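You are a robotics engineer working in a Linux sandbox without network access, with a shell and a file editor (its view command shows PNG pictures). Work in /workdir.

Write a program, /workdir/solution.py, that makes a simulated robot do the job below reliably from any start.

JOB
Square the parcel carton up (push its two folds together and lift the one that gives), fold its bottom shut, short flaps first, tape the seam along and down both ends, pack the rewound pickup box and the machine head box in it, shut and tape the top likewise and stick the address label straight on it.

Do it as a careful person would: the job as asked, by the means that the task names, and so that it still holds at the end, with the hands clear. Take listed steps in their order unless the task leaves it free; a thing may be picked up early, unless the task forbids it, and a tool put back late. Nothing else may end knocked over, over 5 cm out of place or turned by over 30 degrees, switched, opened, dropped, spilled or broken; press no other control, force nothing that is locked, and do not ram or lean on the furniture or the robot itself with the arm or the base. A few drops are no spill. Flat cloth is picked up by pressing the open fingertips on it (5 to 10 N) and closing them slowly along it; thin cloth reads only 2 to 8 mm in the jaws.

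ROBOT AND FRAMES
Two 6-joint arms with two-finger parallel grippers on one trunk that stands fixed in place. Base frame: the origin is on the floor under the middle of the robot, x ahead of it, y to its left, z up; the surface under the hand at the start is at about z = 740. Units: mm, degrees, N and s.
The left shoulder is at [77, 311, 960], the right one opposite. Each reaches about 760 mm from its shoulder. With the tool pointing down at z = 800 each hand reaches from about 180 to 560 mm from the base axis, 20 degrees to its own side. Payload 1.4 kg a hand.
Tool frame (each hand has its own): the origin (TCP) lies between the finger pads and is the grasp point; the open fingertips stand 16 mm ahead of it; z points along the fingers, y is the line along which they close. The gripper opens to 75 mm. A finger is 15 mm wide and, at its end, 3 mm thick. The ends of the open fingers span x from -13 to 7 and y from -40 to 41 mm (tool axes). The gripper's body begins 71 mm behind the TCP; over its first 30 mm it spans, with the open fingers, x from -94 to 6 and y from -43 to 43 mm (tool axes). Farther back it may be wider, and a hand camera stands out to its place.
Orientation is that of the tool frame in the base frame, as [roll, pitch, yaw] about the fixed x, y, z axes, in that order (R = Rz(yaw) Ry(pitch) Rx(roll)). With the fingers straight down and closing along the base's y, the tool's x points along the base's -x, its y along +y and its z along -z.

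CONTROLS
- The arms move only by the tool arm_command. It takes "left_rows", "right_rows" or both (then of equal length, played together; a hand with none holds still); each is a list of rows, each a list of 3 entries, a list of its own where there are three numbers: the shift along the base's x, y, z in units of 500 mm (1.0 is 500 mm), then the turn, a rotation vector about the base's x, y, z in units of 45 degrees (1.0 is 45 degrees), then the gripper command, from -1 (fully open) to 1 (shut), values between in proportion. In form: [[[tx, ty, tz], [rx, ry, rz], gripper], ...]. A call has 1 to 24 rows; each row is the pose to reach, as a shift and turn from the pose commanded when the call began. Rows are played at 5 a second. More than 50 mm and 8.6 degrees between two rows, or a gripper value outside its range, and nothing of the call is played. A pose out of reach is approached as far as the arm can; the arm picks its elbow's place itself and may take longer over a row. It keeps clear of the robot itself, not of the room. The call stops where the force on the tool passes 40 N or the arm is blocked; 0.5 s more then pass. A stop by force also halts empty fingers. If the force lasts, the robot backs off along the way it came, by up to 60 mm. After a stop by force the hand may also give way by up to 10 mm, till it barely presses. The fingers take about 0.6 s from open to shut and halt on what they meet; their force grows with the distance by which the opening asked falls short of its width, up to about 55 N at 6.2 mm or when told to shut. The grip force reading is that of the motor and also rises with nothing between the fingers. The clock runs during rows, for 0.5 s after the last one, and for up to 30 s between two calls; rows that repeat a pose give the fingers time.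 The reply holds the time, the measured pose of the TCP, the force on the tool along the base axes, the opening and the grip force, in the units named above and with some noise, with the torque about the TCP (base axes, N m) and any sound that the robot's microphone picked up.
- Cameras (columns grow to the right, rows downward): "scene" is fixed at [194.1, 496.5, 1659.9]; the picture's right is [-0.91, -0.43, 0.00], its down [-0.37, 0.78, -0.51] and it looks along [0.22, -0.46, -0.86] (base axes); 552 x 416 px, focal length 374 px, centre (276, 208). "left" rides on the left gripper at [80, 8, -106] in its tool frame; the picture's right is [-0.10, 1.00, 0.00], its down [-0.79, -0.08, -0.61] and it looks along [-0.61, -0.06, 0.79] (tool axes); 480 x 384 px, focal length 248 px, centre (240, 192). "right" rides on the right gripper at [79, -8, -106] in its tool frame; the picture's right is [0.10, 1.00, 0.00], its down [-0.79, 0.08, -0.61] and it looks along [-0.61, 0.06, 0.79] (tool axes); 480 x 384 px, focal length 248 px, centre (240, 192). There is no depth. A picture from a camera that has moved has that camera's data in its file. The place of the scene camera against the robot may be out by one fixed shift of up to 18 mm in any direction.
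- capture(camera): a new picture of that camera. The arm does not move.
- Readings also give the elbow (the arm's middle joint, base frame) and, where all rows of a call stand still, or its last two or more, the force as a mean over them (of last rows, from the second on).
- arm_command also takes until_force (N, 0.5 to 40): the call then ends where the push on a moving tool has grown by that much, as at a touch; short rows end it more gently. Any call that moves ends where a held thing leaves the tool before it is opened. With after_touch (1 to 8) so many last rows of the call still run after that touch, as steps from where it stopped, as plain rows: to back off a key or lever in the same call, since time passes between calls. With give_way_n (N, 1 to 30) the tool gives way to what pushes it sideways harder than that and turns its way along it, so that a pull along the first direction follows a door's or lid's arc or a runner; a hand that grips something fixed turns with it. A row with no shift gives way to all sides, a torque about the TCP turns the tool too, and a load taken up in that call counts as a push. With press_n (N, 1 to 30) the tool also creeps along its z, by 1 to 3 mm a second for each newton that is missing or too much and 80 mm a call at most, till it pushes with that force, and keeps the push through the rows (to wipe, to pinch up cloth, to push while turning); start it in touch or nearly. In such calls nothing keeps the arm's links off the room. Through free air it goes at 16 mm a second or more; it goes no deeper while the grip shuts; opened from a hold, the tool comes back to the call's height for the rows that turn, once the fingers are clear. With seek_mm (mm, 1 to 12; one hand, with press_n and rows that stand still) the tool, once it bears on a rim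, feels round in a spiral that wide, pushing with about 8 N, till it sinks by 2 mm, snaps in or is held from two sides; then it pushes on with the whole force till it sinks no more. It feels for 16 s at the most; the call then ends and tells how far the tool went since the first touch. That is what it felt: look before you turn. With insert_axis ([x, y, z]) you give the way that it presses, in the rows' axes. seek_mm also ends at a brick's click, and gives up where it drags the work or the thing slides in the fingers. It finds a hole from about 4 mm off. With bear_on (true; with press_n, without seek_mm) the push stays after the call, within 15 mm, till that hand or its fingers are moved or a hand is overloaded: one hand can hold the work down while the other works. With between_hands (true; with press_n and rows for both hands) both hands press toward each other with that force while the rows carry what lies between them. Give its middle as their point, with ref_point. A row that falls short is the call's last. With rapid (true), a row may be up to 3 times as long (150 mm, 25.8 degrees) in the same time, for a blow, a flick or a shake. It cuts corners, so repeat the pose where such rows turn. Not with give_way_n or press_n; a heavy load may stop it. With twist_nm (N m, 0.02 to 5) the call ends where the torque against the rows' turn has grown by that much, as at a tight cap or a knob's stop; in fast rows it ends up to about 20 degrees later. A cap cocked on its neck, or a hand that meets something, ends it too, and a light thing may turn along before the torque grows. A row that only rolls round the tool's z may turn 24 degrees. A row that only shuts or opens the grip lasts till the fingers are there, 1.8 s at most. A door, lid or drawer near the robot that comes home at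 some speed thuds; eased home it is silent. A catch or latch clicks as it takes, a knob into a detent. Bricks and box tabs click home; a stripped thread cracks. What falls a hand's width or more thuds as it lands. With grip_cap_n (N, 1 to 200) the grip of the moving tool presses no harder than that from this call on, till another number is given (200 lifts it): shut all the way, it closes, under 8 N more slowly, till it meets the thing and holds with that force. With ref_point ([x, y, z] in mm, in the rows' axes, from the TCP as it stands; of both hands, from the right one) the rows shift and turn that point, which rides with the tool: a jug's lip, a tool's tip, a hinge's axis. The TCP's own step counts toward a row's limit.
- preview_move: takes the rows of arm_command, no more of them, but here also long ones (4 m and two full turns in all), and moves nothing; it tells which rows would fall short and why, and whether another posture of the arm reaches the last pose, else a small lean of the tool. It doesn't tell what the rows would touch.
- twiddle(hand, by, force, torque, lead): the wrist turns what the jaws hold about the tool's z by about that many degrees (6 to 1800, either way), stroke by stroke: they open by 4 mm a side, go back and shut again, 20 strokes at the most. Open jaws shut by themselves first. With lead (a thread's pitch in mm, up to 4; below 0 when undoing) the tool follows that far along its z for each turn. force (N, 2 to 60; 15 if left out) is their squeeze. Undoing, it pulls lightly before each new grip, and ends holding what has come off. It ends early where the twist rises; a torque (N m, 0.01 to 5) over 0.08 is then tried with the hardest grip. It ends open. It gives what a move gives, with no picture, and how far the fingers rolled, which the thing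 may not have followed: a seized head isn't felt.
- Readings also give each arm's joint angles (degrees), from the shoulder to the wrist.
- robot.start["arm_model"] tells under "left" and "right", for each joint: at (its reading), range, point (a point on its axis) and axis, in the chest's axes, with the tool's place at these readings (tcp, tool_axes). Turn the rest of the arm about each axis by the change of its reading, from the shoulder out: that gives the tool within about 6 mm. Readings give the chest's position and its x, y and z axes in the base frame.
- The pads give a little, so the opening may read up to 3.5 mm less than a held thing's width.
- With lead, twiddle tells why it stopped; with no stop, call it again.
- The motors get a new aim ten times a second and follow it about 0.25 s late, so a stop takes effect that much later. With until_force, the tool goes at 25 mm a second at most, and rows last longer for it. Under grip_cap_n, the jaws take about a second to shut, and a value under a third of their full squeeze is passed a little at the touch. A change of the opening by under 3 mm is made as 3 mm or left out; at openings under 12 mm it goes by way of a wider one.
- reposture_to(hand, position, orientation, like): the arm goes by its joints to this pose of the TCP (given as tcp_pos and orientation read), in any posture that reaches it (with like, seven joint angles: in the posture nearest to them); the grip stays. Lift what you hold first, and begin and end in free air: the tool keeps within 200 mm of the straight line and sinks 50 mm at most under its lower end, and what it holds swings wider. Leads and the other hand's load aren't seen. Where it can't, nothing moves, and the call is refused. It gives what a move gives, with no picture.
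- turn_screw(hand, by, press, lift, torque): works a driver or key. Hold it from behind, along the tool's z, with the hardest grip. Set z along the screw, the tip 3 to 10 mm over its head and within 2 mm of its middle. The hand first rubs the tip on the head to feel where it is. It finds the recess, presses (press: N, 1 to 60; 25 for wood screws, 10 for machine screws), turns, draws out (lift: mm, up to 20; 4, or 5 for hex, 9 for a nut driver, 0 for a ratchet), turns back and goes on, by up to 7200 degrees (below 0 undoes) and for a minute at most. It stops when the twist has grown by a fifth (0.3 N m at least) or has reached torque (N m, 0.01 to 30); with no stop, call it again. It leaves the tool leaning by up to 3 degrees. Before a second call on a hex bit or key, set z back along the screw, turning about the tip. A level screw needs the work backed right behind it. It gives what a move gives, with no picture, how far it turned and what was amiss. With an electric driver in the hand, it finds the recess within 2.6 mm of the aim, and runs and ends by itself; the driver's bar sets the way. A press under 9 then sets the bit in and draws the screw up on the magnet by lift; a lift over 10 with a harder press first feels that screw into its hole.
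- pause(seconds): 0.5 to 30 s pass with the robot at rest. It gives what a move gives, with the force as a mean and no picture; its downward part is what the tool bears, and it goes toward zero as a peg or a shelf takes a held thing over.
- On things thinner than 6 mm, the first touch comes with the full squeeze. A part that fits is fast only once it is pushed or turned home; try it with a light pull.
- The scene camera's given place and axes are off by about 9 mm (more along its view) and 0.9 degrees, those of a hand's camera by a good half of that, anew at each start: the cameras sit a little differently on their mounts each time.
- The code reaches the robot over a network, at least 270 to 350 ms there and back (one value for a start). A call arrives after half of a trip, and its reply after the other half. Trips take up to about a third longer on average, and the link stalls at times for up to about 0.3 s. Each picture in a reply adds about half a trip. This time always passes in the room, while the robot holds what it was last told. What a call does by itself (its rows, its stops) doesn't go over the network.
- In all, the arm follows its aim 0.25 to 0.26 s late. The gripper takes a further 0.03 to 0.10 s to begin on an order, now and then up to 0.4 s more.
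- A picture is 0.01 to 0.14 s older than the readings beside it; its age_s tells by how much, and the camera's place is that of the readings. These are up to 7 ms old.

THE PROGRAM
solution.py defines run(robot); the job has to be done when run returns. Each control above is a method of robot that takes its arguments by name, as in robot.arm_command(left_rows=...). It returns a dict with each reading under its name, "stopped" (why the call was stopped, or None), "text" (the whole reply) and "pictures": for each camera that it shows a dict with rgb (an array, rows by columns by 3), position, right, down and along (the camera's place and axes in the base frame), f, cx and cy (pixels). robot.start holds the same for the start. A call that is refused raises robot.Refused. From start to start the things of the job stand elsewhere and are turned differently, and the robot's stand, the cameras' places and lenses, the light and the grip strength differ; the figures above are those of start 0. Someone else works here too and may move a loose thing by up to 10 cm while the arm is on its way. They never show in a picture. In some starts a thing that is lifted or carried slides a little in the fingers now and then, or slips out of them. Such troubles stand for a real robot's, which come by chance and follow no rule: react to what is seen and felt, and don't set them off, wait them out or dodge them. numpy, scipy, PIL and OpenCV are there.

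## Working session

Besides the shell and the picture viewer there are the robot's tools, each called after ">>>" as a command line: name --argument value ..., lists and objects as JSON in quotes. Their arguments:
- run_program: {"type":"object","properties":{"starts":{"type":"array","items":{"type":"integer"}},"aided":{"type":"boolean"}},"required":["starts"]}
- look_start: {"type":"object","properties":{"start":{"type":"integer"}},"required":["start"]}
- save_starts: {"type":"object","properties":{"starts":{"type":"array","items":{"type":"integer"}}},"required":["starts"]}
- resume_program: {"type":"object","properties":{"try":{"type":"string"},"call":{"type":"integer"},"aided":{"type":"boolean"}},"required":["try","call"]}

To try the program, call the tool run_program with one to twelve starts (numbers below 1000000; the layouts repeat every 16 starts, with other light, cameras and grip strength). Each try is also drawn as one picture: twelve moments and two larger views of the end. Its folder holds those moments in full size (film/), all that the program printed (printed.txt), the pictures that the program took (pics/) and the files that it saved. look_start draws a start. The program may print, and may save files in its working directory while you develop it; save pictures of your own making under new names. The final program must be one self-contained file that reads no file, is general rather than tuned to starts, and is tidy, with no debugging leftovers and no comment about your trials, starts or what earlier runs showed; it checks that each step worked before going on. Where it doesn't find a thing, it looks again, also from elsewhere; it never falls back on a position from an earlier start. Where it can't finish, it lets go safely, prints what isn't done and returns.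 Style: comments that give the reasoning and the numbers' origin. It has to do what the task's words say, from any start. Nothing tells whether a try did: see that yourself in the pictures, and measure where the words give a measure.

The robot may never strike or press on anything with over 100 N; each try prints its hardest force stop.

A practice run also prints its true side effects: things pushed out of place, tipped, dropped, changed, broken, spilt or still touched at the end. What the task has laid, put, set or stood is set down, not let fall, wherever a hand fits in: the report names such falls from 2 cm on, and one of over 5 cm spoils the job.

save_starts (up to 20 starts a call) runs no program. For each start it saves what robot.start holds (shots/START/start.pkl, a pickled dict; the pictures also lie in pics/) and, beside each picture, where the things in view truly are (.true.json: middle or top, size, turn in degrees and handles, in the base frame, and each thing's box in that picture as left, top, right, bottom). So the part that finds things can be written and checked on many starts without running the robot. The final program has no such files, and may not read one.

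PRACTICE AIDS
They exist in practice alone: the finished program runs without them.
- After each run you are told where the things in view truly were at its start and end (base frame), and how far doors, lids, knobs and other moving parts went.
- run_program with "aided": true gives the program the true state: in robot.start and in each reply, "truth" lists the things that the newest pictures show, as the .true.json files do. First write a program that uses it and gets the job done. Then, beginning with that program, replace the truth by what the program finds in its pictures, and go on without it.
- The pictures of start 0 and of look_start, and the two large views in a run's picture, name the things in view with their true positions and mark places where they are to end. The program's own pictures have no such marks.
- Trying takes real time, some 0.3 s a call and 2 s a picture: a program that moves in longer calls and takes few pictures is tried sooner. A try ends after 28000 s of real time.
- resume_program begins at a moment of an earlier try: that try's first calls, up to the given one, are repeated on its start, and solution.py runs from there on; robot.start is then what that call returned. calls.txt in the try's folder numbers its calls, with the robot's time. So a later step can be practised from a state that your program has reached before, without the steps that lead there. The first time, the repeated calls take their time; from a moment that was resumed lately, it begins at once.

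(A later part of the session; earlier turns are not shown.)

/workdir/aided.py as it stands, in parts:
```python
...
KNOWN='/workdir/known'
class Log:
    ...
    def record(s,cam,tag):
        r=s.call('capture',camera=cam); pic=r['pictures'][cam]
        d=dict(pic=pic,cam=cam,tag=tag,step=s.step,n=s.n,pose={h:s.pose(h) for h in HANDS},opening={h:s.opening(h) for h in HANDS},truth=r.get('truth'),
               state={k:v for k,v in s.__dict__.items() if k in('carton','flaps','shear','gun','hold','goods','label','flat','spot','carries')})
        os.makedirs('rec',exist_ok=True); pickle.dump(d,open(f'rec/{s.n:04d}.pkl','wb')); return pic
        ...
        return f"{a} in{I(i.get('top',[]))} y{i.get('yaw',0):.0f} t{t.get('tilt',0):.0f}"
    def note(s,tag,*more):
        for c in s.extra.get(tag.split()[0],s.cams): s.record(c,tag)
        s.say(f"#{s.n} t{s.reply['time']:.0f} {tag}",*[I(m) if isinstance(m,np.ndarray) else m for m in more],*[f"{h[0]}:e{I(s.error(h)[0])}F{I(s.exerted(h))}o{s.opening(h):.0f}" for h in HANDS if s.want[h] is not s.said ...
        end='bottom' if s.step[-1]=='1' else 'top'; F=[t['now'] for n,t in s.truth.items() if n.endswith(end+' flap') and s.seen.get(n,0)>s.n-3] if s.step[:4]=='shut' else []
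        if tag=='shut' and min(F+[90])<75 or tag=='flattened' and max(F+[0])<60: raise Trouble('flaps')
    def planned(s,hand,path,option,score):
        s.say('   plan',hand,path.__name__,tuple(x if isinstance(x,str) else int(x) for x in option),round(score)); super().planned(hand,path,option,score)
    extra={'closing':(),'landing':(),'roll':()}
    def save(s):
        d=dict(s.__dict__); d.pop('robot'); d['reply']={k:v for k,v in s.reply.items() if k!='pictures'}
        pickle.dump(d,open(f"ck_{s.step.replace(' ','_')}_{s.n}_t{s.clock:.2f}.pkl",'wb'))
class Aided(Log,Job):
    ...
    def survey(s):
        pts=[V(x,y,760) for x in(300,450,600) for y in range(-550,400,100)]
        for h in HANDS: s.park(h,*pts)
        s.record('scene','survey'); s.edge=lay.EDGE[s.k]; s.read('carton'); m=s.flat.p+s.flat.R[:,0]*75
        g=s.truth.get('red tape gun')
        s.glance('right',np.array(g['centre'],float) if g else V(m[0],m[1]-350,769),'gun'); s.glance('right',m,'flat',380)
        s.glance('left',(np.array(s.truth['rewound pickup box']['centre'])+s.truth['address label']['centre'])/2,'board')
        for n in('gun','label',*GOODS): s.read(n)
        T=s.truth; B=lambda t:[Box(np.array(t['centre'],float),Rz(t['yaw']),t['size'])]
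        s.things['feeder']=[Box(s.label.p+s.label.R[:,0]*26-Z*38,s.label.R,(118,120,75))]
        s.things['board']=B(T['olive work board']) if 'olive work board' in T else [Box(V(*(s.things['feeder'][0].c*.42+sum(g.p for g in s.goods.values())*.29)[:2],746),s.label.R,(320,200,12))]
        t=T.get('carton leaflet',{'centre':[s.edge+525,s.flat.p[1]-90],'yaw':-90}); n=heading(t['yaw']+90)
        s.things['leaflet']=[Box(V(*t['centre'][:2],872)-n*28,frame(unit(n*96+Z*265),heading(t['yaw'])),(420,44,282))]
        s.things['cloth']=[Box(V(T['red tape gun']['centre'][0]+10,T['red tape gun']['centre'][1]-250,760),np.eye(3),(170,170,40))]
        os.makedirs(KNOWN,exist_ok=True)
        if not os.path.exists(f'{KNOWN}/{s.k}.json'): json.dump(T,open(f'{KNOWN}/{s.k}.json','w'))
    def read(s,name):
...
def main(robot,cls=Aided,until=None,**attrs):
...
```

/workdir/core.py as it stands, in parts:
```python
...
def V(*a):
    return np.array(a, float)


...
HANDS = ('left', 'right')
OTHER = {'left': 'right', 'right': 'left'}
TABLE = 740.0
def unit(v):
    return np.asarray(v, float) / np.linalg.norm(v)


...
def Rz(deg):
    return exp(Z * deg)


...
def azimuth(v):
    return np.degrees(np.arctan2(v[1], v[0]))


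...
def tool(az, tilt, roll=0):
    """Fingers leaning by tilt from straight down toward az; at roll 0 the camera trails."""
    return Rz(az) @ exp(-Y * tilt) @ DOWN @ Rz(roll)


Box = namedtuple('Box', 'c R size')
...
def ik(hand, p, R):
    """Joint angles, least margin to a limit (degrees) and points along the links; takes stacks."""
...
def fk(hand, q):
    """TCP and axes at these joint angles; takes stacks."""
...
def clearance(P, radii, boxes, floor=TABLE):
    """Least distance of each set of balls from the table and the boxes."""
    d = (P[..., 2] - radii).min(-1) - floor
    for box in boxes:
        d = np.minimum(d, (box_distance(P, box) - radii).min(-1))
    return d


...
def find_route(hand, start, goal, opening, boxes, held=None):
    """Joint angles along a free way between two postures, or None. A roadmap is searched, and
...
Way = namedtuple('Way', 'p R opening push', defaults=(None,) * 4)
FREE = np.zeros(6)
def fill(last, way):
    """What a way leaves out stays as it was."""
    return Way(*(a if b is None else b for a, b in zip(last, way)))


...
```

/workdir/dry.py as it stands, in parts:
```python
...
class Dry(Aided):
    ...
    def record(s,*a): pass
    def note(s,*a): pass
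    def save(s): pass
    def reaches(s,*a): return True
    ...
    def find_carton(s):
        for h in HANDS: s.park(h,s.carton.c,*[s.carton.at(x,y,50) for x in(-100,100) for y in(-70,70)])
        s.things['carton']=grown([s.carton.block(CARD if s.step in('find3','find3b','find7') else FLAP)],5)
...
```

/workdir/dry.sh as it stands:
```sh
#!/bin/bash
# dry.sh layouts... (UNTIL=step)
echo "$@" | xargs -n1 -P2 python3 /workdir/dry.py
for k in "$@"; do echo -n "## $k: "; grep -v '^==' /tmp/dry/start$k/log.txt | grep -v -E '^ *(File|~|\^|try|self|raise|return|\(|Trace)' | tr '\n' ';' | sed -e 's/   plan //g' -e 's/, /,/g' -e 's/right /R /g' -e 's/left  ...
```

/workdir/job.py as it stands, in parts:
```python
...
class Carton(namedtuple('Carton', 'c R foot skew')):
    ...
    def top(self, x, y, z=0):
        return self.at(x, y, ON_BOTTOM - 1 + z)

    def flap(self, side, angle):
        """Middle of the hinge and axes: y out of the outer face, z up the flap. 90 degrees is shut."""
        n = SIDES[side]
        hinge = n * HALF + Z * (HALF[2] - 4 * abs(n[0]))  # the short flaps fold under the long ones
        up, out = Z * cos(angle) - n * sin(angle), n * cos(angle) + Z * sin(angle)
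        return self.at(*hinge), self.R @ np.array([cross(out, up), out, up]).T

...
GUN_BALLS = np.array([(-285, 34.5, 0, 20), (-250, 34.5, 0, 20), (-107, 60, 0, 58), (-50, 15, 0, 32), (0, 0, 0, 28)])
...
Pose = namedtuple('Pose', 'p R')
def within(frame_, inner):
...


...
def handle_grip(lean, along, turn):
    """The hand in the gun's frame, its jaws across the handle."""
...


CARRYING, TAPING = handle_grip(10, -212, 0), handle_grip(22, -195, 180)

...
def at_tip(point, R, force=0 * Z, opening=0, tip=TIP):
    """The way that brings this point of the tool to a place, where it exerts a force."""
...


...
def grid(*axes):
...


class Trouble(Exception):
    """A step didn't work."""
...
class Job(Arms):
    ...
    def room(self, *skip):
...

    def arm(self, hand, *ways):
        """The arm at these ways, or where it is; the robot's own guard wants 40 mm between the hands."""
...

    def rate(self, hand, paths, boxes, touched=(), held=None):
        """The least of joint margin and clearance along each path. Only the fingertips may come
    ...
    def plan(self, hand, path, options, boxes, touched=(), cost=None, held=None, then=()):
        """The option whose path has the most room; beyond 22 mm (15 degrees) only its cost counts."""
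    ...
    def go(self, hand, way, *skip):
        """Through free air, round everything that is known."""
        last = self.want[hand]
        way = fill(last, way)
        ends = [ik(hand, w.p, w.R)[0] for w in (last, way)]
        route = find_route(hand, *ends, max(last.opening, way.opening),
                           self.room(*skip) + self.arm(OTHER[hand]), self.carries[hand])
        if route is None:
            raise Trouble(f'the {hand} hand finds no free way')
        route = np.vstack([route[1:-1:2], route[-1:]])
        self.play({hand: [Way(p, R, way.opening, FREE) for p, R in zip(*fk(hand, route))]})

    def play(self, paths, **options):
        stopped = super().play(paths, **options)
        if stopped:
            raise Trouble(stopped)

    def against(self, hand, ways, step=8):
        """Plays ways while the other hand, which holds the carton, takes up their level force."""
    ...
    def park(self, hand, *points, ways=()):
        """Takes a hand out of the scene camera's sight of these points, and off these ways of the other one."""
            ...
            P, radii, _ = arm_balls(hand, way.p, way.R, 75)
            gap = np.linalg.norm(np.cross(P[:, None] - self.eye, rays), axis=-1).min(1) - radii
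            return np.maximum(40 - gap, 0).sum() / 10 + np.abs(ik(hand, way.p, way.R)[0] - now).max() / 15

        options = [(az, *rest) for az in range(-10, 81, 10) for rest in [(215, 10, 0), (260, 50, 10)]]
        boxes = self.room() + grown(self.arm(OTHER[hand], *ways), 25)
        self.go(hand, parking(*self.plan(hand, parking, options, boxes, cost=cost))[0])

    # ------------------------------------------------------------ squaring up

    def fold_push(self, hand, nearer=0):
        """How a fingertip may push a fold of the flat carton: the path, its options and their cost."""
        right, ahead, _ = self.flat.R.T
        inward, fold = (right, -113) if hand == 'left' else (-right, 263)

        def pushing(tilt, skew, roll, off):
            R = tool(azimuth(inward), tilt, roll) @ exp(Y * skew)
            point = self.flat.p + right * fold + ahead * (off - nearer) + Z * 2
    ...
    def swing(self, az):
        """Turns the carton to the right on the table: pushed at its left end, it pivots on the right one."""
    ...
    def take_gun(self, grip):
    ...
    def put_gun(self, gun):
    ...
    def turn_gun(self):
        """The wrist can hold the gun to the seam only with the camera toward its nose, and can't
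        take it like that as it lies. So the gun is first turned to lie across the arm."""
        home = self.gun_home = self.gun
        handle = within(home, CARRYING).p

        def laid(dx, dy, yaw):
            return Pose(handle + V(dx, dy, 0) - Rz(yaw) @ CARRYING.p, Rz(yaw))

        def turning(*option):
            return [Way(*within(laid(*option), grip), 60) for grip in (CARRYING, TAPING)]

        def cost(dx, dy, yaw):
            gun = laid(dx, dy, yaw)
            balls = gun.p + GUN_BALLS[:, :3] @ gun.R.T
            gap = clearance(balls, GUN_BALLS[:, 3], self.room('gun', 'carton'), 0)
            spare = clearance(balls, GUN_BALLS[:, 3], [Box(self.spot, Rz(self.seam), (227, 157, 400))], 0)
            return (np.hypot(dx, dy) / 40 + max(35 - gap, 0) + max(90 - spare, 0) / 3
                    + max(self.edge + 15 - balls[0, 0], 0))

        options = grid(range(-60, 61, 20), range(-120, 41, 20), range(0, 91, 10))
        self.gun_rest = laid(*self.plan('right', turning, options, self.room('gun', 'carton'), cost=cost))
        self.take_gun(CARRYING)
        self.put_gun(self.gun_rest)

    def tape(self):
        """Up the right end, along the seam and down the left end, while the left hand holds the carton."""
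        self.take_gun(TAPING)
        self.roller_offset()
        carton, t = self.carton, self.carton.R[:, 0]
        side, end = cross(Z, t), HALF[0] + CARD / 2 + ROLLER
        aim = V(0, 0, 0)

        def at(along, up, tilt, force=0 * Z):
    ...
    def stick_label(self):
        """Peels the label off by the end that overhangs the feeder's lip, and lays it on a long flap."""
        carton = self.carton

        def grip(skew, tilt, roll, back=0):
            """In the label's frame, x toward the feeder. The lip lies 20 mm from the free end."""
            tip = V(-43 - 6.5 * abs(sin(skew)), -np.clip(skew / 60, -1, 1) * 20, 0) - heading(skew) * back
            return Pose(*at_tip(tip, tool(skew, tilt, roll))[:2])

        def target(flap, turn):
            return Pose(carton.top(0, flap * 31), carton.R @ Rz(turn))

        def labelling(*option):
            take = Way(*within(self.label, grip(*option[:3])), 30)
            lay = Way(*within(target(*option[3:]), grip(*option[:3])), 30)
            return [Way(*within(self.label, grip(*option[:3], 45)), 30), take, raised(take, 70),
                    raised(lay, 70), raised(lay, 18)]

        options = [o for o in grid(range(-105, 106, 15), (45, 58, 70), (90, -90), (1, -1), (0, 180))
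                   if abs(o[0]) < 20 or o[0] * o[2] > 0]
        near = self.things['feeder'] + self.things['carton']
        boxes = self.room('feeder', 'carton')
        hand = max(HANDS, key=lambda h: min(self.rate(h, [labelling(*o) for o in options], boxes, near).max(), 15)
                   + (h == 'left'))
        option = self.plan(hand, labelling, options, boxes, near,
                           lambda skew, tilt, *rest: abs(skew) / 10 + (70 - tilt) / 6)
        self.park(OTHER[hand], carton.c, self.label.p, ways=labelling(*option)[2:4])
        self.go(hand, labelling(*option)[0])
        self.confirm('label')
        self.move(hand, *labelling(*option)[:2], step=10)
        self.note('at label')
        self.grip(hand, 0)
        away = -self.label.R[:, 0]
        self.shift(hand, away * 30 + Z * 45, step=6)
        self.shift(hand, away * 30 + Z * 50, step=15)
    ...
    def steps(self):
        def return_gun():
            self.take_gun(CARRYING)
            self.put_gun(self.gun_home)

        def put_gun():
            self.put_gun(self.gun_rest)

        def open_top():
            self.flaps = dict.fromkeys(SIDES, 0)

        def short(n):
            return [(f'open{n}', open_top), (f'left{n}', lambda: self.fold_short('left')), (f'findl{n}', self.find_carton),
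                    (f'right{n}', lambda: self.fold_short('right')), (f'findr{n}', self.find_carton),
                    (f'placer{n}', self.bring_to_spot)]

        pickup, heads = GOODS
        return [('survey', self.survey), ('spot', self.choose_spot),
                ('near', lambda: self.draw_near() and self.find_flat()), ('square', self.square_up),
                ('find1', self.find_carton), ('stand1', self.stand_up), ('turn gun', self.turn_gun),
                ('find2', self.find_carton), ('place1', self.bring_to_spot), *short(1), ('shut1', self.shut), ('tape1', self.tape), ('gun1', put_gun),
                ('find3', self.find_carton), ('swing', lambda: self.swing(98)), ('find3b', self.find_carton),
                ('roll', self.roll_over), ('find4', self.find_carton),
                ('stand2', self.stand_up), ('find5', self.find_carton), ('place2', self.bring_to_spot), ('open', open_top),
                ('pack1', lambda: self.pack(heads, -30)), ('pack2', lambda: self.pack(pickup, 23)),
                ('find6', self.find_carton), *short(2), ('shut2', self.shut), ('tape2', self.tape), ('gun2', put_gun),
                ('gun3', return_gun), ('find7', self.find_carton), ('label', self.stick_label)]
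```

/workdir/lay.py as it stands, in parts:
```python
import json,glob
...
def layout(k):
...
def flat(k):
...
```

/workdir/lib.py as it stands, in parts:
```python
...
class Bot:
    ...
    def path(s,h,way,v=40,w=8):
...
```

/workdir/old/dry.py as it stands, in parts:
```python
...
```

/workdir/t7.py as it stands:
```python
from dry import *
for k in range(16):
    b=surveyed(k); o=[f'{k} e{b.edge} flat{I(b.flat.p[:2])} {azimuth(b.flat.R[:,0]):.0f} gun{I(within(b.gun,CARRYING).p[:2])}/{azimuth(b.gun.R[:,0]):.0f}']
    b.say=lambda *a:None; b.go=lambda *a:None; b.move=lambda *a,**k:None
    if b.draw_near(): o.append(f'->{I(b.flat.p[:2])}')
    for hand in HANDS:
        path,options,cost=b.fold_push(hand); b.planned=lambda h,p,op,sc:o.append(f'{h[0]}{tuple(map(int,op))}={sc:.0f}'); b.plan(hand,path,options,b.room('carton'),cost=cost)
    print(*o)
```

```bash
cd /workdir; python3 - <<'E'
s=open('job.py').read()
s=s.replace('''        def target(flap, turn):
            return Pose(carton.top(0, flap * 31), carton.R @ Rz(turn))
''','''        def target(along, flap, turn):
            return Pose(self.carton.top(along, flap * 28), self.carton.R @ Rz(turn))
''')
a=s.index("        options = [o for o in grid(range(-105, 106, 15), (45, 58, 70)")
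b=s.index("        self.park(OTHER[hand], carton.c, self.label.p")
s=s[:a]+'''        def best_hand():
            scores = {hand: self.rate(hand, [labelling(*o) for o in options], self.room('carton'),
                                      self.things['carton']).max() for hand in HANDS}
            return max((min(scores[hand], 10), hand == 'left', hand) for hand in HANDS)

        # Coming from the side, the finger's straight edge has to face the feeder.
        options = [o for o in grid(range(-105, 106, 15), (45, 58, 70), (90, -90), (-40, 0, 40), (1, -1), (0, 180))
                   if o[0] * o[2] <= 0]
        for _ in range(3):
            if best_hand()[0] > 6:
                break
            self.swing(azimuth(self.carton.R[:, 0]) - 25)
            self.find_carton()
        carton, hand = self.carton, best_hand()[2]
        boxes, near = self.room('carton'), self.things['carton']
        option = self.plan(hand, labelling, options, boxes, near,
                           lambda skew, tilt, roll, along, *_: abs(skew) / 30 + (70 - tilt) / 6 + abs(along) / 15)
'''+s[b:]
s=s.replace('''on a long flap."""
        carton = self.carton

        def grip(''','''on a long flap."""
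        def grip(''')
# carrying grip by plan; gun first
s=s.replace("CARRYING, TAPING = handle_grip(10, -212, 0), handle_grip(22, -195, 180)","CARRYING, TAPING = [handle_grip(lean, -212, 0) for lean in (10, 20, 30)], handle_grip(22, -195, 180)")
a=s.index("        home = self.gun_home = self.gun")
b=s.index("    def tape(self)")
s=s[:a]+'''        home = self.gun_home = self.gun
        self.carrying = next((grip for grip in CARRYING if ik('right', *within(home, grip))[1] > 16), CARRYING[-1])
        handle = within(home, self.carrying).p
        spare = [Box(self.spot, Rz(self.seam), (227, 157, 400)),
                 Box(self.flat.p + self.flat.R[:, 0] * 263, self.flat.R, (40, 60, 400))]

        def laid(dx, dy, yaw):
            return Pose(handle + V(dx, dy, 0) - Rz(yaw) @ self.carrying.p, Rz(yaw))

        def turning(*option):
            return [Way(*within(laid(*option), grip), 60) for grip in (self.carrying, TAPING)]

        def cost(dx, dy, yaw):
            gun = laid(dx, dy, yaw)
            balls = gun.p + GUN_BALLS[:, :3] @ gun.R.T
            return (np.hypot(dx, dy) / 40 + max(35 - clearance(balls, GUN_BALLS[:, 3], self.room('gun'), 0), 0)
                    + max(90 - clearance(balls, GUN_BALLS[:, 3], spare, 0), 0) / 3
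                    + max(self.edge + 15 - balls[0, 0], 0))

        options = grid(range(-80, 61, 20), range(-140, 61, 20), range(0, 91, 10))
        self.gun_rest = laid(*self.plan('right', turning, options, self.room('gun'), cost=cost))
        self.take_gun(self.carrying)
        self.put_gun(self.gun_rest)

'''+s[b:]
s=s.replace("            self.take_gun(CARRYING)\n","            self.take_gun(self.carrying)\n")
s=s.replace("""('spot', self.choose_spot),
""","""('spot', self.choose_spot), ('turn gun', self.turn_gun),
""").replace("('stand1', self.stand_up), ('turn gun', self.turn_gun),","('stand1', self.stand_up),")
open('job.py','w').write(s)
s=open('dry.py').read()
s=s.replace("    def note(s,*a): pass\n","""    def note(s,tag,*a):
        if tag=='landing':
            p=s.want['right'].p.copy(); p[2]=max(p[2],s.carton.foot+TABLE+106); s.reply['right_tcp_pos']=p; s.want['right']=s.want['right']._replace(p=p)
""")
open('dry.py','w').write(s)
E
sed -i "s/within(b.gun,CARRYING)/within(b.gun,CARRYING[0])/" t7.py
(time SC=6 W=400 ./dry.sh 0 1 2 3 4 5 6 7 8 9 10 11 12 13 14 15) 2>&1 | grep -v '^$'
```

```text
## 0:    drawn to [459 -122 740];L packing (45,0,28,180,0,8) 5;U;U;U;
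## 1: R packing (38,0,22,0,180,4) 3;U;U;
## 2:    drawn to [399 -199 740];R packing (30,0,15,0,0,4) 4;
## 3: 
## 4: R packing (30,0,15,0,180,4) 4;
## 5: U;U;
## 6: 
## 7: 
## 8:    drawn to [470 -217 740];U;U;L best_place (415,122,775,13,40,0,0,0,-12) -2;R packing (38,0,22,0,180,4) 3;
## 9: U;U;R packing (45,0,28,0,180,4) 3;
## 10: U;L dabbing (-30,15,90) -4;U;U;
## 11: 
## 12: U;R packing (30,0,15,0,180,8) 5;
## 13:    drawn to [452 -21 740];U;U;R packing (30,0,15,180,0,8) 5;
## 14: L packing (45,0,28,0,180,8) 5;U;U;
## 15: U;U;U;U;
real	7m15.071s
user	12m8.390s
sys	0m16.377s
```

```bash
cd /workdir; python3 - <<'E'
s=open('job.py').read()
s=s.replace('''        stopped = super().play(paths, **options)
        if stopped:
            raise Trouble(stopped)
''','''        stopped = super().play(paths, **options)
        if stopped and stopped != 'out of reach':
            raise Trouble(stopped)
        return stopped
''')
s=s.replace('''        last = self.want[hand]
        way = fill(last, way)
        ends = [ik(hand, w.p, w.R)[0] for w in (last, way)]
        route = find_route(hand, *ends, max(last.opening, way.opening),
                           self.room(*skip) + self.arm(OTHER[hand]), self.carries[hand])
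        if route is None:
            raise Trouble(f'the {hand} hand finds no free way')
        route = np.vstack([route[1:-1:2], route[-1:]])
        self.play({hand: [Way(p, R, way.opening, FREE) for p, R in zip(*fk(hand, route))]})
''','''        way = fill(self.want[hand], way)
        for _ in range(3):
            last = self.want[hand]
            ends = [ik(hand, w.p, w.R)[0] for w in (last, way)]
            route = find_route(hand, *ends, max(last.opening, way.opening),
                               self.room(*skip) + self.arm(OTHER[hand]), self.carries[hand])
            if route is None:
                break
            route = np.vstack([route[1:-1:2], route[-1:]])
            if not self.play({hand: [Way(p, R, way.opening, FREE) for p, R in zip(*fk(hand, route))]}):
                return
        raise Trouble(f'the {hand} hand finds no free way')
''')
s=s.replace('''    # ------------------------------------------------------------ squaring up
''','''    def show_fingers(self, hand, point):
        """Holds the shut fingertips at a point, their flat side toward the scene camera."""
        ray = unit(point - self.eye)

        def showing(az, tilt, roll):
            return [at_tip(point, tool(az, tilt, roll))]

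        options = [o for o in grid(range(-180, 180, 15), (40, 52, 64, 76), range(-135, 136, 15))
                   if abs(tool(*o)[:, 1] @ ray) > .8]
        option = self.plan(hand, showing, options, self.room() + self.arm(OTHER[hand]),
                           cost=lambda *o: o[1] / 12 + 60 * (1 - abs(tool(*o)[:, 1] @ ray)))
        self.go(hand, showing(*option)[0])

    # ------------------------------------------------------------ squaring up
''')
open('job.py','w').write(s)
s=open('aided.py').read()
s=s.replace("""        os.makedirs(KNOWN,exist_ok=True)
""","""        for h,P in (('right',[(470,-300,820),(340,-230,900),(450,-40,820)]),('left',[(370,-90,820),(520,40,900),(420,230,890)])):
            for p in P: s.show_fingers(h,V(*p)); s.record('scene','fingers '+h); s.record(h,'fingers '+h)
            s.park(h,*pts)
        os.makedirs(KNOWN,exist_ok=True)
""")
s=s.replace("extra={'closing':(),'landing':(),'roll':()}","extra={'closing':(),'landing':(),'roll':(),'over':('scene','left','right'),'peeled':('scene','left','right'),'laid':('scene','left','right'),'gun':('scene','right'),'shut':('scene','left')}")
s=s.replace("""if k in('carton','flaps','shear','gun','hold','goods','label','flat','spot','carries')""","""if k in('carton','flaps','shear','gun','hold','goods','label','flat','spot','carries','things','seam')""")
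open('aided.py','w').write(s)
E
cat > solution.py <<'E'
import sys; sys.path.insert(0,'/workdir')
from aided import *
def run(robot): main(robot,until='shut1')
E
UNTIL=near SC=15 ./dry.sh 0 1 9 12
```

```text
## 0: 
## 1: 
## 9: R turning (-60,-100,20) 13;

## 12: 
```

>>> run_program --starts '[0,1,2,4,5,7,8,9,10,11,13,15]' --aided true

```text
start 0: the program ran to its end; ended at 202 s after 109 calls; force stops 0; side effects: parcel back bottom is still touched; parcel right bottom is still touched; picture: runs/076_start0/film.png
truly, at the start (base frame, mm): rewound pickup box middle [609.0, 105.0, 772.0], turned -174.0 degrees; parcel carton inside top [478.0, -128.0, 818.0], turned -108.0 degrees; machine head box middle [600.0, 195.0, 769.0], turned -174.0 degrees; address label middle [450.0, 135.0, 827.0], turned 96.0 degrees; parcel carton back bottom flap middle [390.0, -257.0, 751.0], turned to 0.0 degrees (shut 90.0, open 0.0); parcel carton front bottom flap middle [436.0, -114.0, 742.0], turned to 0.0 degrees (shut 90.0, open 0.0); parcel carton left bottom flap middle [450.0, -82.0, 748.0], turned to 0.0 degrees (shut 90.0, open 0.0); parcel carton back wall middle [474.0, -284.0, 751.0], turned to 178.0 degrees (shut 90.0, open 0.0); parcel carton left wall middle [531.0, -108.0, 748.0], turned to 2.0 degrees (shut 90.0, open 0.0); label feeder middle [424.0, 132.0, 789.0], turned 96.0 degrees; parcel carton back top flap middle [559.0, -311.0, 751.0], turned to 0.0 degrees (shut 90.0, open 0.0); parcel carton front top flap middle [605.0, -169.0, 742.0], turned to 0.0 degrees (shut 90.0, open 0.0); parcel carton left top flap middle [612.0, -134.0, 748.0], turned to 0.0 degrees (shut 90.0, open 0.0); olive work board middle [517.0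, 141.0, 746.0], turned 96.0 degrees
truly, at the end (base frame, mm): parcel carton middle [442.0, -129.0, 798.0], turned -98.0 degrees; rewound pickup box middle [609.0, 107.0, 772.0], turned -174.0 degrees; parcel carton inside top [407.0, -84.0, 866.0], turned -98.0 degrees; machine head box middle [600.0, 196.0, 769.0], turned -174.0 degrees; address label middle [451.0, 136.0, 827.0], turned 96.0 degrees; parcel carton right bottom flap middle [343.0, -240.0, 926.0], turned to -2.9 degrees (shut 90.0, open 0.0); parcel carton right wall middle [427.0, -252.0, 923.0], turned to 37.8 degrees (shut 90.0, open 0.0); parcel carton back bottom flap middle [351.0, -169.0, 944.0], turned to -0.9 degrees (shut 90.0, open 0.0); parcel carton back wall middle [439.0, -184.0, 940.0], turned to 142.2 degrees (shut 90.0, open 0.0); parcel carton right top flap middle [510.0, -266.0, 920.0], turned to -0.1 degrees (shut 90.0, open 0.0); parcel carton back top flap middle [526.0, -199.0, 936.0], turned to 0.5 degrees (shut 90.0, open 0.0); parcel carton front bottom flap middle [355.0, -114.0, 801.0], turned to -0.6 degrees (shut 90.0, open 0.0); parcel carton left bottom flap middle [371.0, -47.0, 818.0], turned to 1.0 degrees (shut 90.0, open 0.0); parcel carton left wall middle [455.0, -60.0, 815.0], turned to 37.8 degrees (shut 90.0, open 0.0); parcel carton front top flap middle [530.0, -143.0, 796.0], turned to 1.3 degrees (shut 90.0, open 0.0); label feeder middle [425.0, 133.0, 789.0], turned 96.0 degrees
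truly, parts that move: parcel carton back bottom flap turns from 90 (shut) to 0 (open) degrees: 0 at the start, -0.9 to 0 on the way, -0.9 at the end; parcel carton front bottom flap turns from 90 (shut) to 0 (open) degrees: 0 at the start, -0.7 to 0 on the way, -0.6 at the end; parcel carton left bottom flap turns from 90 (shut) to 0 (open) degrees: 0 at the start, 0 to 1.3 on the way, 1 at the end; parcel carton back wall turns from 90 (shut) to 0 (open) degrees: 178 at the start, 114.4 to 178 on the way, 142.2 at the end; parcel carton left wall turns from 90 (shut) to 0 (open) degrees: 2 at the start, 2 to 65.6 on the way, 37.8 at the end; parcel carton back top flap turns from 90 (shut) to 0 (open) degrees: 0 at the start, 0 to 0.5 on the way, 0.5 at the end; parcel carton front top flap turns from 90 (shut) to 0 (open) degrees: 0 at the start, 0 to 2.1 on the way, 1.3 at the end; parcel carton left top flap turns from 90 (shut) to 0 (open) degrees: 0 at the start, 0 to 0.4 on the way, 0.3 at the end
failed in find1

start 1: the program ran to its end; ended at 186 s after 103 calls; force stops 0; side effects: none; picture: runs/076_start1/film.png
truly, at the start (base frame, mm): rewound pickup box middle [526.0, 109.0, 772.0], turned -144.0 degrees; parcel carton inside top [356.0, -224.0, 818.0], turned -83.0 degrees; machine head box middle [473.0, 182.0, 769.0], turned -144.0 degrees; address label middle [374.0, 55.0, 827.0], turned 126.0 degrees; parcel carton left bottom flap middle [311.0, -195.0, 748.0], turned to 0.0 degrees (shut 90.0, open 0.0); parcel carton left wall middle [395.0, -184.0, 748.0], turned to 2.0 degrees (shut 90.0, open 0.0); parcel carton front bottom flap middle [312.0, -230.0, 742.0], turned to 0.0 degrees (shut 90.0, open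 0.0); parcel carton left top flap middle [480.0, -173.0, 748.0], turned to 0.0 degrees (shut 90.0, open 0.0); parcel carton front top flap middle [488.0, -207.0, 742.0], turned to 0.0 degrees (shut 90.0, open 0.0); parcel carton back bottom flap middle [331.0, -379.0, 751.0], turned to 0.0 degrees (shut 90.0, open 0.0); parcel carton back wall middle [419.0, -367.0, 751.0], turned to 178.0 degrees (shut 90.0, open 0.0); label feeder middle [353.0, 40.0, 789.0], turned 126.0 degrees; parcel carton back top flap middle [507.0, -356.0, 751.0], turned to 0.0 degrees (shut 90.0, open 0.0); olive work board middle [428.0, 94.0, 746.0], turned 126.0 degrees; carton leaflet middle [738.0, -289.0, 873.0], turned -91.0 degrees
truly, at the end (base frame, mm): parcel carton middle [403.0, -202.0, 742.0], turned -88.0 degrees; rewound pickup box middle [526.0, 109.0, 772.0], turned -144.0 degrees; parcel carton inside top [358.0, -203.0, 818.0], turned -88.0 degrees; machine head box middle [473.0, 182.0, 769.0], turned -144.0 degrees; address label middle [374.0, 55.0, 827.0], turned 126.0 degrees; parcel carton back bottom flap middle [317.0, -329.0, 829.0], turned to 0.0 degrees (shut 90.0, open 0.0); parcel carton right bottom flap middle [322.0, -377.0, 784.0], turned to -0.0 degrees (shut 90.0, open 0.0); parcel carton back wall middle [406.0, -326.0, 829.0], turned to 146.2 degrees (shut 90.0, open 0.0); parcel carton back top flap middle [495.0, -324.0, 829.0], turned to 0.0 degrees (shut 90.0, open 0.0); label feeder middle [353.0, 40.0, 789.0], turned 126.0 degrees; olive work board middle [428.0, 94.0, 746.0], turned 126.0 degrees; parcel carton front bottom flap middle [314.0, -204.0, 742.0], turned to 0.0 degrees (shut 90.0, open 0.0); parcel carton left bottom flap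 middle [316.0, -155.0, 787.0], turned to 0.0 degrees (shut 90.0, open 0.0); parcel carton left wall middle [401.0, -153.0, 787.0], turned to 33.8 degrees (shut 90.0, open 0.0); red tape gun middle [416.0, -669.0, 769.0], turned 21.0 degrees; parcel carton front top flap middle [491.0, -199.0, 742.0], turned to 0.0 degrees (shut 90.0, open 0.0)
truly, parts that move: parcel carton left bottom flap turns from 90 (shut) to 0 (open) degrees: 0 at the start, 0 to 0 on the way, 0 at the end; parcel carton left wall turns from 90 (shut) to 0 (open) degrees: 2 at the start, 2 to 87.4 on the way, 33.8 at the end; parcel carton front bottom flap turns from 90 (shut) to 0 (open) degrees: 0 at the start, 0 to 0 on the way, 0 at the end; parcel carton left top flap turns from 90 (shut) to 0 (open) degrees: 0 at the start, 0 to 1.1 on the way, 1.1 at the end; parcel carton front top flap turns from 90 (shut) to 0 (open) degrees: 0 at the start, 0 to 0.1 on the way, 0 at the end; parcel carton back bottom flap turns from 90 (shut) to 0 (open) degrees: 0 at the start, 0 to 0 on the way, 0 at the end; parcel carton back wall turns from 90 (shut) to 0 (open) degrees: 178 at the start, 92.6 to 178 on the way, 146.2 at the end; parcel carton back top flap turns from 90 (shut) to 0 (open) degrees: 0 at the start, 0 to 0 on the way, 0 at the end
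failed in find1

start 2: the program ran to its end; ended at 198 s after 110 calls; force stops 0; side effects: none; picture: runs/076_start2/film.png
truly, at the start (base frame, mm): rewound pickup box middle [447.0, 72.0, 772.0], turned 86.0 degrees; parcel carton inside top [395.0, -196.0, 818.0], turned -125.0 degrees; machine head box middle [537.0, 66.0, 769.0], turned 86.0 degrees; address label middle [502.0, 223.0, 827.0], turned -4.0 degrees; parcel carton front bottom flap middle [359.0, -170.0, 742.0], turned to 0.0 degrees (shut 90.0, open 0.0); parcel carton left bottom flap middle [382.0, -144.0, 748.0], turned to 0.0 degrees (shut 90.0, open 0.0); parcel carton back bottom flap middle [273.0, -294.0, 751.0], turned to 0.0 degrees (shut 90.0, open 0.0); parcel carton left wall middle [451.0, -192.0, 748.0], turned to 2.0 degrees (shut 90.0, open 0.0); parcel carton back wall middle [346.0, -344.0, 751.0], turned to 178.0 degrees (shut 90.0, open 0.0); label feeder middle [504.0, 249.0, 789.0], turned -4.0 degrees; parcel carton left top flap middle [521.0, -241.0, 748.0], turned to 0.0 degrees (shut 90.0, open 0.0); parcel carton front top flap middle [504.0, -272.0, 742.0], turned to 0.0 degrees (shut 90.0, open 0.0); parcel carton back top flap middle [419.0, -395.0, 751.0], turned to 0.0 degrees (shut 90.0, open 0.0); olive work board middle [498.0, 157.0, 746.0], turned -4.0 degrees
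truly, at the end (base frame, mm): parcel carton middle [423.0, -186.0, 742.0], turned -119.0 degrees; rewound pickup box middle [447.0, 72.0, 772.0], turned 86.0 degrees; parcel carton inside top [384.0, -164.0, 818.0], turned -119.0 degrees; machine head box middle [537.0, 66.0, 769.0], turned 86.0 degrees; address label middle [502.0, 223.0, 827.0], turned -4.0 degrees; label feeder middle [504.0, 249.0, 789.0], turned -4.0 degrees; parcel carton right wall middle [340.0, -338.0, 785.0], turned to 34.4 degrees (shut 90.0, open 0.0); parcel carton back wall middle [364.0, -294.0, 830.0], turned to 145.6 degrees (shut 90.0, open 0.0); parcel carton right bottom flap middle [265.0, -297.0, 784.0], turned to -0.0 degrees (shut 90.0, open 0.0); parcel carton back bottom flap middle [286.0, -252.0, 830.0], turned to 0.0 degrees (shut 90.0, open 0.0); parcel carton right top flap middle [415.0, -378.0, 784.0], turned to -0.0 degrees (shut 90.0, open 0.0); parcel carton back top flap middle [442.0, -337.0, 830.0], turned to 0.2 degrees (shut 90.0, open 0.0); red tape gun middle [406.0, -608.0, 769.0], turned 16.0 degrees; olive work board middle [498.0, 157.0, 746.0], turned -4.0 degrees; parcel carton left bottom flap middle [372.0, -102.0, 788.0], turned to 0.0 degrees (shut 90.0, open 0.0)
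truly, parts that move: parcel carton front bottom flap turns from 90 (shut) to 0 (open) degrees: 0 at the start, 0 to 0.1 on the way, 0.1 at the end; parcel carton left bottom flap turns from 90 (shut) to 0 (open) degrees: 0 at the start, 0 to 0 on the way, 0 at the end; parcel carton back bottom flap turns from 90 (shut) to 0 (open) degrees: 0 at the start, 0 to 0 on the way, 0 at the end; parcel carton left wall turns from 90 (shut) to 0 (open) degrees: 2 at the start, 2 to 89.3 on the way, 34.4 at the end; parcel carton back wall turns from 90 (shut) to 0 (open) degrees: 178 at the start, 90.7 to 178 on the way, 145.6 at the end; parcel carton left top flap turns from 90 (shut) to 0 (open) degrees: 0 at the start, 0 to 0 on the way, 0 at the end; parcel carton front top flap turns from 90 (shut) to 0 (open) degrees: 0 at the start, 0 to 0.2 on the way, 0.2 at the end; parcel carton back top flap turns from 90 (shut) to 0 (open) degrees: 0 at the start, 0 to 0.2 on the way, 0.2 at the end
failed in find1

start 4: the program ran to its end; ended at 174 s after 100 calls; force stops 0; side effects: none; picture: runs/076_start4/film.png
truly, at the start (base frame, mm): parcel carton middle [458.0, -96.0, 742.0], turned -78.0 degrees; rewound pickup box middle [414.0, 144.0, 772.0], turned 111.0 degrees; parcel carton inside top [414.0, -105.0, 818.0], turned -78.0 degrees; machine head box middle [498.0, 176.0, 769.0], turned 111.0 degrees; address label middle [401.0, 305.0, 827.0], turned 21.0 degrees; parcel carton left bottom flap middle [368.0, -79.0, 748.0], turned to 0.0 degrees (shut 90.0, open 0.0); parcel carton front bottom flap middle [371.0, -114.0, 742.0], turned to 0.0 degrees (shut 90.0, open 0.0); parcel carton left wall middle [451.0, -62.0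, 748.0], turned to 2.0 degrees (shut 90.0, open 0.0); parcel carton back bottom flap middle [401.0, -261.0, 751.0], turned to 0.0 degrees (shut 90.0, open 0.0); label feeder middle [392.0, 329.0, 789.0], turned 21.0 degrees; olive work board middle [425.0, 242.0, 746.0], turned 21.0 degrees; parcel carton back wall middle [488.0, -243.0, 751.0], turned to 178.0 degrees (shut 90.0, open 0.0); parcel carton left top flap middle [534.0, -44.0, 748.0], turned to 0.0 degrees (shut 90.0, open 0.0); parcel carton front top flap middle [545.0, -78.0, 742.0], turned to 0.0 degrees (shut 90.0, open 0.0); parcel carton back top flap middle [575.0, -225.0, 751.0], turned to 0.0 degrees (shut 90.0, open 0.0); red tape gun middle [441.0, -420.0, 769.0], turned -7.0 degrees
truly, at the end (base frame, mm): parcel carton middle [455.0, -56.0, 742.0], turned -82.0 degrees; rewound pickup box middle [414.0, 144.0, 772.0], turned 111.0 degrees; parcel carton inside top [411.0, -61.0, 818.0], turned -82.0 degrees; machine head box middle [498.0, 176.0, 769.0], turned 111.0 degrees; address label middle [401.0, 305.0, 827.0], turned 21.0 degrees; label feeder middle [392.0, 329.0, 789.0], turned 21.0 degrees; parcel carton back bottom flap middle [385.0, -196.0, 821.0], turned to 0.0 degrees (shut 90.0, open 0.0); parcel carton right bottom flap middle [395.0, -241.0, 780.0], turned to -0.0 degrees (shut 90.0, open 0.0); olive work board middle [425.0, 242.0, 746.0], turned 21.0 degrees; parcel carton back wall middle [473.0, -184.0, 821.0], turned to 150.0 degrees (shut 90.0, open 0.0); red tape gun middle [384.0, -509.0, 769.0], turned 30.0 degrees; parcel carton back top flap middle [561.0, -172.0, 820.0], turned to 1.5 degrees (shut 90.0, open 0.0); parcel carton left bottom flap middle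 [365.0, -21.0, 783.0], turned to 0.0 degrees (shut 90.0, open 0.0); parcel carton left wall middle [449.0, -10.0, 783.0], turned to 30.0 degrees (shut 90.0, open 0.0); parcel carton front bottom flap middle [367.0, -67.0, 742.0], turned to 0.2 degrees (shut 90.0, open 0.0); parcel carton left top flap middle [534.0, 1.0, 782.0], turned to 1.3 degrees (shut 90.0, open 0.0)
truly, parts that move: parcel carton left bottom flap turns from 90 (shut) to 0 (open) degrees: 0 at the start, 0 to 0 on the way, 0 at the end; parcel carton front bottom flap turns from 90 (shut) to 0 (open) degrees: 0 at the start, 0 to 0.3 on the way, 0.2 at the end; parcel carton left wall turns from 90 (shut) to 0 (open) degrees: 2 at the start, 2 to 81.5 on the way, 30 at the end; parcel carton back bottom flap turns from 90 (shut) to 0 (open) degrees: 0 at the start, 0 to 0 on the way, 0 at the end; parcel carton back wall turns from 90 (shut) to 0 (open) degrees: 178 at the start, 98.5 to 178 on the way, 150 at the end; parcel carton left top flap turns from 90 (shut) to 0 (open) degrees: 0 at the start, 0 to 3.8 on the way, 1.3 at the end; parcel carton front top flap turns from 90 (shut) to 0 (open) degrees: 0 at the start, 0 to 0.1 on the way, 0.1 at the end; parcel carton back top flap turns from 90 (shut) to 0 (open) degrees: 0 at the start, 0 to 4 on the way, 1.5 at the end
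failed in find1

start 5: the program ran to its end; ended at 337 s after 192 calls; force stops 0; side effects: none; picture: runs/076_start5/film.png
truly, at the start (base frame, mm): rewound pickup box middle [504.0, 95.0, 772.0], turned 162.0 degrees; parcel carton inside top [418.0, -137.0, 818.0], turned -86.0 degrees; machine head box middle [531.0, 181.0, 769.0], turned 162.0 degrees; address label middle [370.0, 186.0, 827.0], turned 72.0 degrees; parcel carton left bottom flap middle [375.0, -105.0, 748.0], turned to 0.0 degrees (shut 90.0, open 0.0); parcel carton front bottom flap middle [374.0, -141.0, 742.0], turned to 0.0 degrees (shut 90.0, open 0.0); parcel carton back bottom flap middle [386.0, -290.0, 751.0], turned to 0.0 degrees (shut 90.0, open 0.0); parcel carton left wall middle [460.0, -99.0, 748.0], turned to 2.0 degrees (shut 90.0, open 0.0); parcel carton back wall middle [474.0, -283.0, 751.0], turned to 178.0 degrees (shut 90.0, open 0.0); parcel carton left top flap middle [545.0, -92.0, 748.0], turned to 0.0 degrees (shut 90.0, open 0.0); parcel carton front top flap middle [551.0, -127.0, 742.0], turned to 0.0 degrees (shut 90.0, open 0.0); parcel carton back top flap middle [563.0, -276.0, 751.0], turned to 0.0 degrees (shut 90.0, open 0.0); label feeder middle [345.0, 194.0, 789.0], turned 72.0 degrees; olive work board middle [434.0, 165.0, 746.0], turned 72.0 degrees
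truly, at the end (base frame, mm): parcel carton middle [266.0, -272.0, 866.0], turned -47.0 degrees; rewound pickup box middle [504.0, 95.0, 772.0], turned 162.0 degrees; parcel carton inside top [322.0, -220.0, 911.0], turned -47.0 degrees; machine head box middle [531.0, 181.0, 769.0], turned 162.0 degrees; address label middle [370.0, 186.0, 827.0], turned 72.0 degrees; parcel carton back bottom flap middle [412.0, -234.0, 955.0], turned to 4.2 degrees (shut 90.0, open 0.0); parcel carton right bottom flap middle [416.0, -335.0, 951.0], turned to -1.1 degrees (shut 90.0, open 0.0); parcel carton right wall middle [415.0, -334.0, 866.0], turned to 61.5 degrees (shut 90.0, open 0.0); parcel carton back wall middle [414.0, -232.0, 866.0], turned to 118.5 degrees (shut 90.0, open 0.0); label feeder middle [345.0, 194.0, 789.0], turned 72.0 degrees; parcel carton right top flap middle [415.0, -335.0, 781.0], turned to -1.3 degrees (shut 90.0, open 0.0); parcel carton back top flap middle [411.0, -235.0, 778.0], turned to 5.7 degrees (shut 90.0, open 0.0); parcel carton front bottom flap middle [266.0, -272.0, 955.0], turned to 0.4 degrees (shut 90.0, open 0.0); olive work board middle [434.0, 165.0, 746.0], turned 72.0 degrees; carton leaflet middle [778.0, -170.0, 873.0], turned -96.0 degrees; parcel carton left wall middle [264.0, -170.0, 866.0], turned to 61.5 degrees (shut 90.0, open 0.0)
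truly, parts that move: parcel carton left bottom flap turns from 90 (shut) to 0 (open) degrees: 0 at the start, -119.6 to 3.8 on the way, -63.4 at the end; parcel carton front bottom flap turns from 90 (shut) to 0 (open) degrees: 0 at the start, 0 to 3.2 on the way, 0.4 at the end; parcel carton back bottom flap turns from 90 (shut) to 0 (open) degrees: 0 at the start, -10.7 to 19.2 on the way, 4.2 at the end; parcel carton left wall turns from 90 (shut) to 0 (open) degrees: 2 at the start, 2 to 113.4 on the way, 61.5 at the end; parcel carton back wall turns from 90 (shut) to 0 (open) degrees: 178 at the start, 66.6 to 178 on the way, 118.5 at the end; parcel carton left top flap turns from 90 (shut) to 0 (open) degrees: 0 at the start, -2.5 to 0.6 on the way, -1.4 at the end; parcel carton front top flap turns from 90 (shut) to 0 (open) degrees: 0 at the start, -2.1 to 8.1 on the way, 0.9 at the end; parcel carton back top flap turns from 90 (shut) to 0 (open) degrees: 0 at the start, 0 to 17.4 on the way, 5.7 at the end
failed in right1

start 7: the program ran to its end; ended at 169 s after 93 calls; force stops 0; side effects: none; picture: runs/076_start7/film.png
truly, at the start (base frame, mm): parcel carton middle [463.0, -60.0, 742.0], turned -76.0 degrees; rewound pickup box middle [531.0, 327.0, 772.0], turned -8.0 degrees; parcel carton inside top [420.0, -71.0, 818.0], turned -76.0 degrees; machine head box middle [519.0, 238.0, 769.0], turned -8.0 degrees; address label middle [679.0, 261.0, 827.0], turned -98.0 degrees; parcel carton left bottom flap middle [372.0, -47.0, 748.0], turned to 0.0 degrees (shut 90.0, open 0.0); parcel carton front bottom flap middle [377.0, -82.0, 742.0], turned to 0.0 degrees (shut 90.0, open 0.0); parcel carton left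 wall middle [455.0, -26.0, 748.0], turned to 2.0 degrees (shut 90.0, open 0.0); parcel carton back bottom flap middle [415.0, -227.0, 751.0], turned to 0.0 degrees (shut 90.0, open 0.0); parcel carton left top flap middle [537.0, -4.0, 748.0], turned to 0.0 degrees (shut 90.0, open 0.0); parcel carton back wall middle [501.0, -205.0, 751.0], turned to 178.0 degrees (shut 90.0, open 0.0); parcel carton front top flap middle [549.0, -37.0, 742.0], turned to 0.0 degrees (shut 90.0, open 0.0); parcel carton back top flap middle [587.0, -183.0, 751.0], turned to 0.0 degrees (shut 90.0, open 0.0)
truly, at the end (base frame, mm): parcel carton middle [485.0, -32.0, 742.0], turned -70.0 degrees; rewound pickup box middle [531.0, 327.0, 772.0], turned -8.0 degrees; parcel carton inside top [443.0, -47.0, 818.0], turned -70.0 degrees; machine head box middle [519.0, 238.0, 769.0], turned -8.0 degrees; address label middle [679.0, 261.0, 827.0], turned -98.0 degrees; parcel carton left wall middle [473.0, 1.0, 748.0], turned to 2.0 degrees (shut 90.0, open 0.0); parcel carton left bottom flap middle [393.0, -27.0, 749.0], turned to -0.9 degrees (shut 90.0, open 0.0); parcel carton left top flap middle [553.0, 30.0, 748.0], turned to -0.1 degrees (shut 90.0, open 0.0); parcel carton front bottom flap middle [401.0, -62.0, 742.0], turned to 1.1 degrees (shut 90.0, open 0.0); parcel carton front top flap middle [568.0, -2.0, 742.0], turned to 0.5 degrees (shut 90.0, open 0.0); parcel carton back wall middle [535.0, -173.0, 751.0], turned to 178.0 degrees (shut 90.0, open 0.0); parcel carton back top flap middle [619.0, -143.0, 752.0], turned to -1.1 degrees (shut 90.0, open 0.0); parcel carton back bottom flap middle [452.0, -203.0, 751.0], turned to 0.1 degrees (shut 90.0, open 0.0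); carton leaflet middle [781.0, -161.0, 873.0], turned -85.0 degrees; olive work board middle [612.0, 270.0, 746.0], turned -98.0 degrees; label feeder middle [705.0, 258.0, 789.0], turned -98.0 degrees
truly, parts that move: parcel carton left bottom flap turns from 90 (shut) to 0 (open) degrees: 0 at the start, -1 to 0 on the way, -0.9 at the end; parcel carton front bottom flap turns from 90 (shut) to 0 (open) degrees: 0 at the start, 0 to 1.4 on the way, 1.1 at the end; parcel carton left wall turns from 90 (shut) to 0 (open) degrees: 2 at the start, 2 to 2 on the way, 2 at the end; parcel carton back bottom flap turns from 90 (shut) to 0 (open) degrees: 0 at the start, 0 to 0.1 on the way, 0.1 at the end; parcel carton left top flap turns from 90 (shut) to 0 (open) degrees: 0 at the start, -0.1 to 0.2 on the way, -0.1 at the end; parcel carton back wall turns from 90 (shut) to 0 (open) degrees: 178 at the start, 178 to 178 on the way, 178 at the end; parcel carton front top flap turns from 90 (shut) to 0 (open) degrees: 0 at the start, -0.2 to 0.5 on the way, 0.5 at the end; parcel carton back top flap turns from 90 (shut) to 0 (open) degrees: 0 at the start, -1.6 to 0 on the way, -1.1 at the end
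failed in square

start 8: the program ran to its end; ended at 295 s after 158 calls; force stops 0; side effects: none; picture: runs/076_start8/film.png
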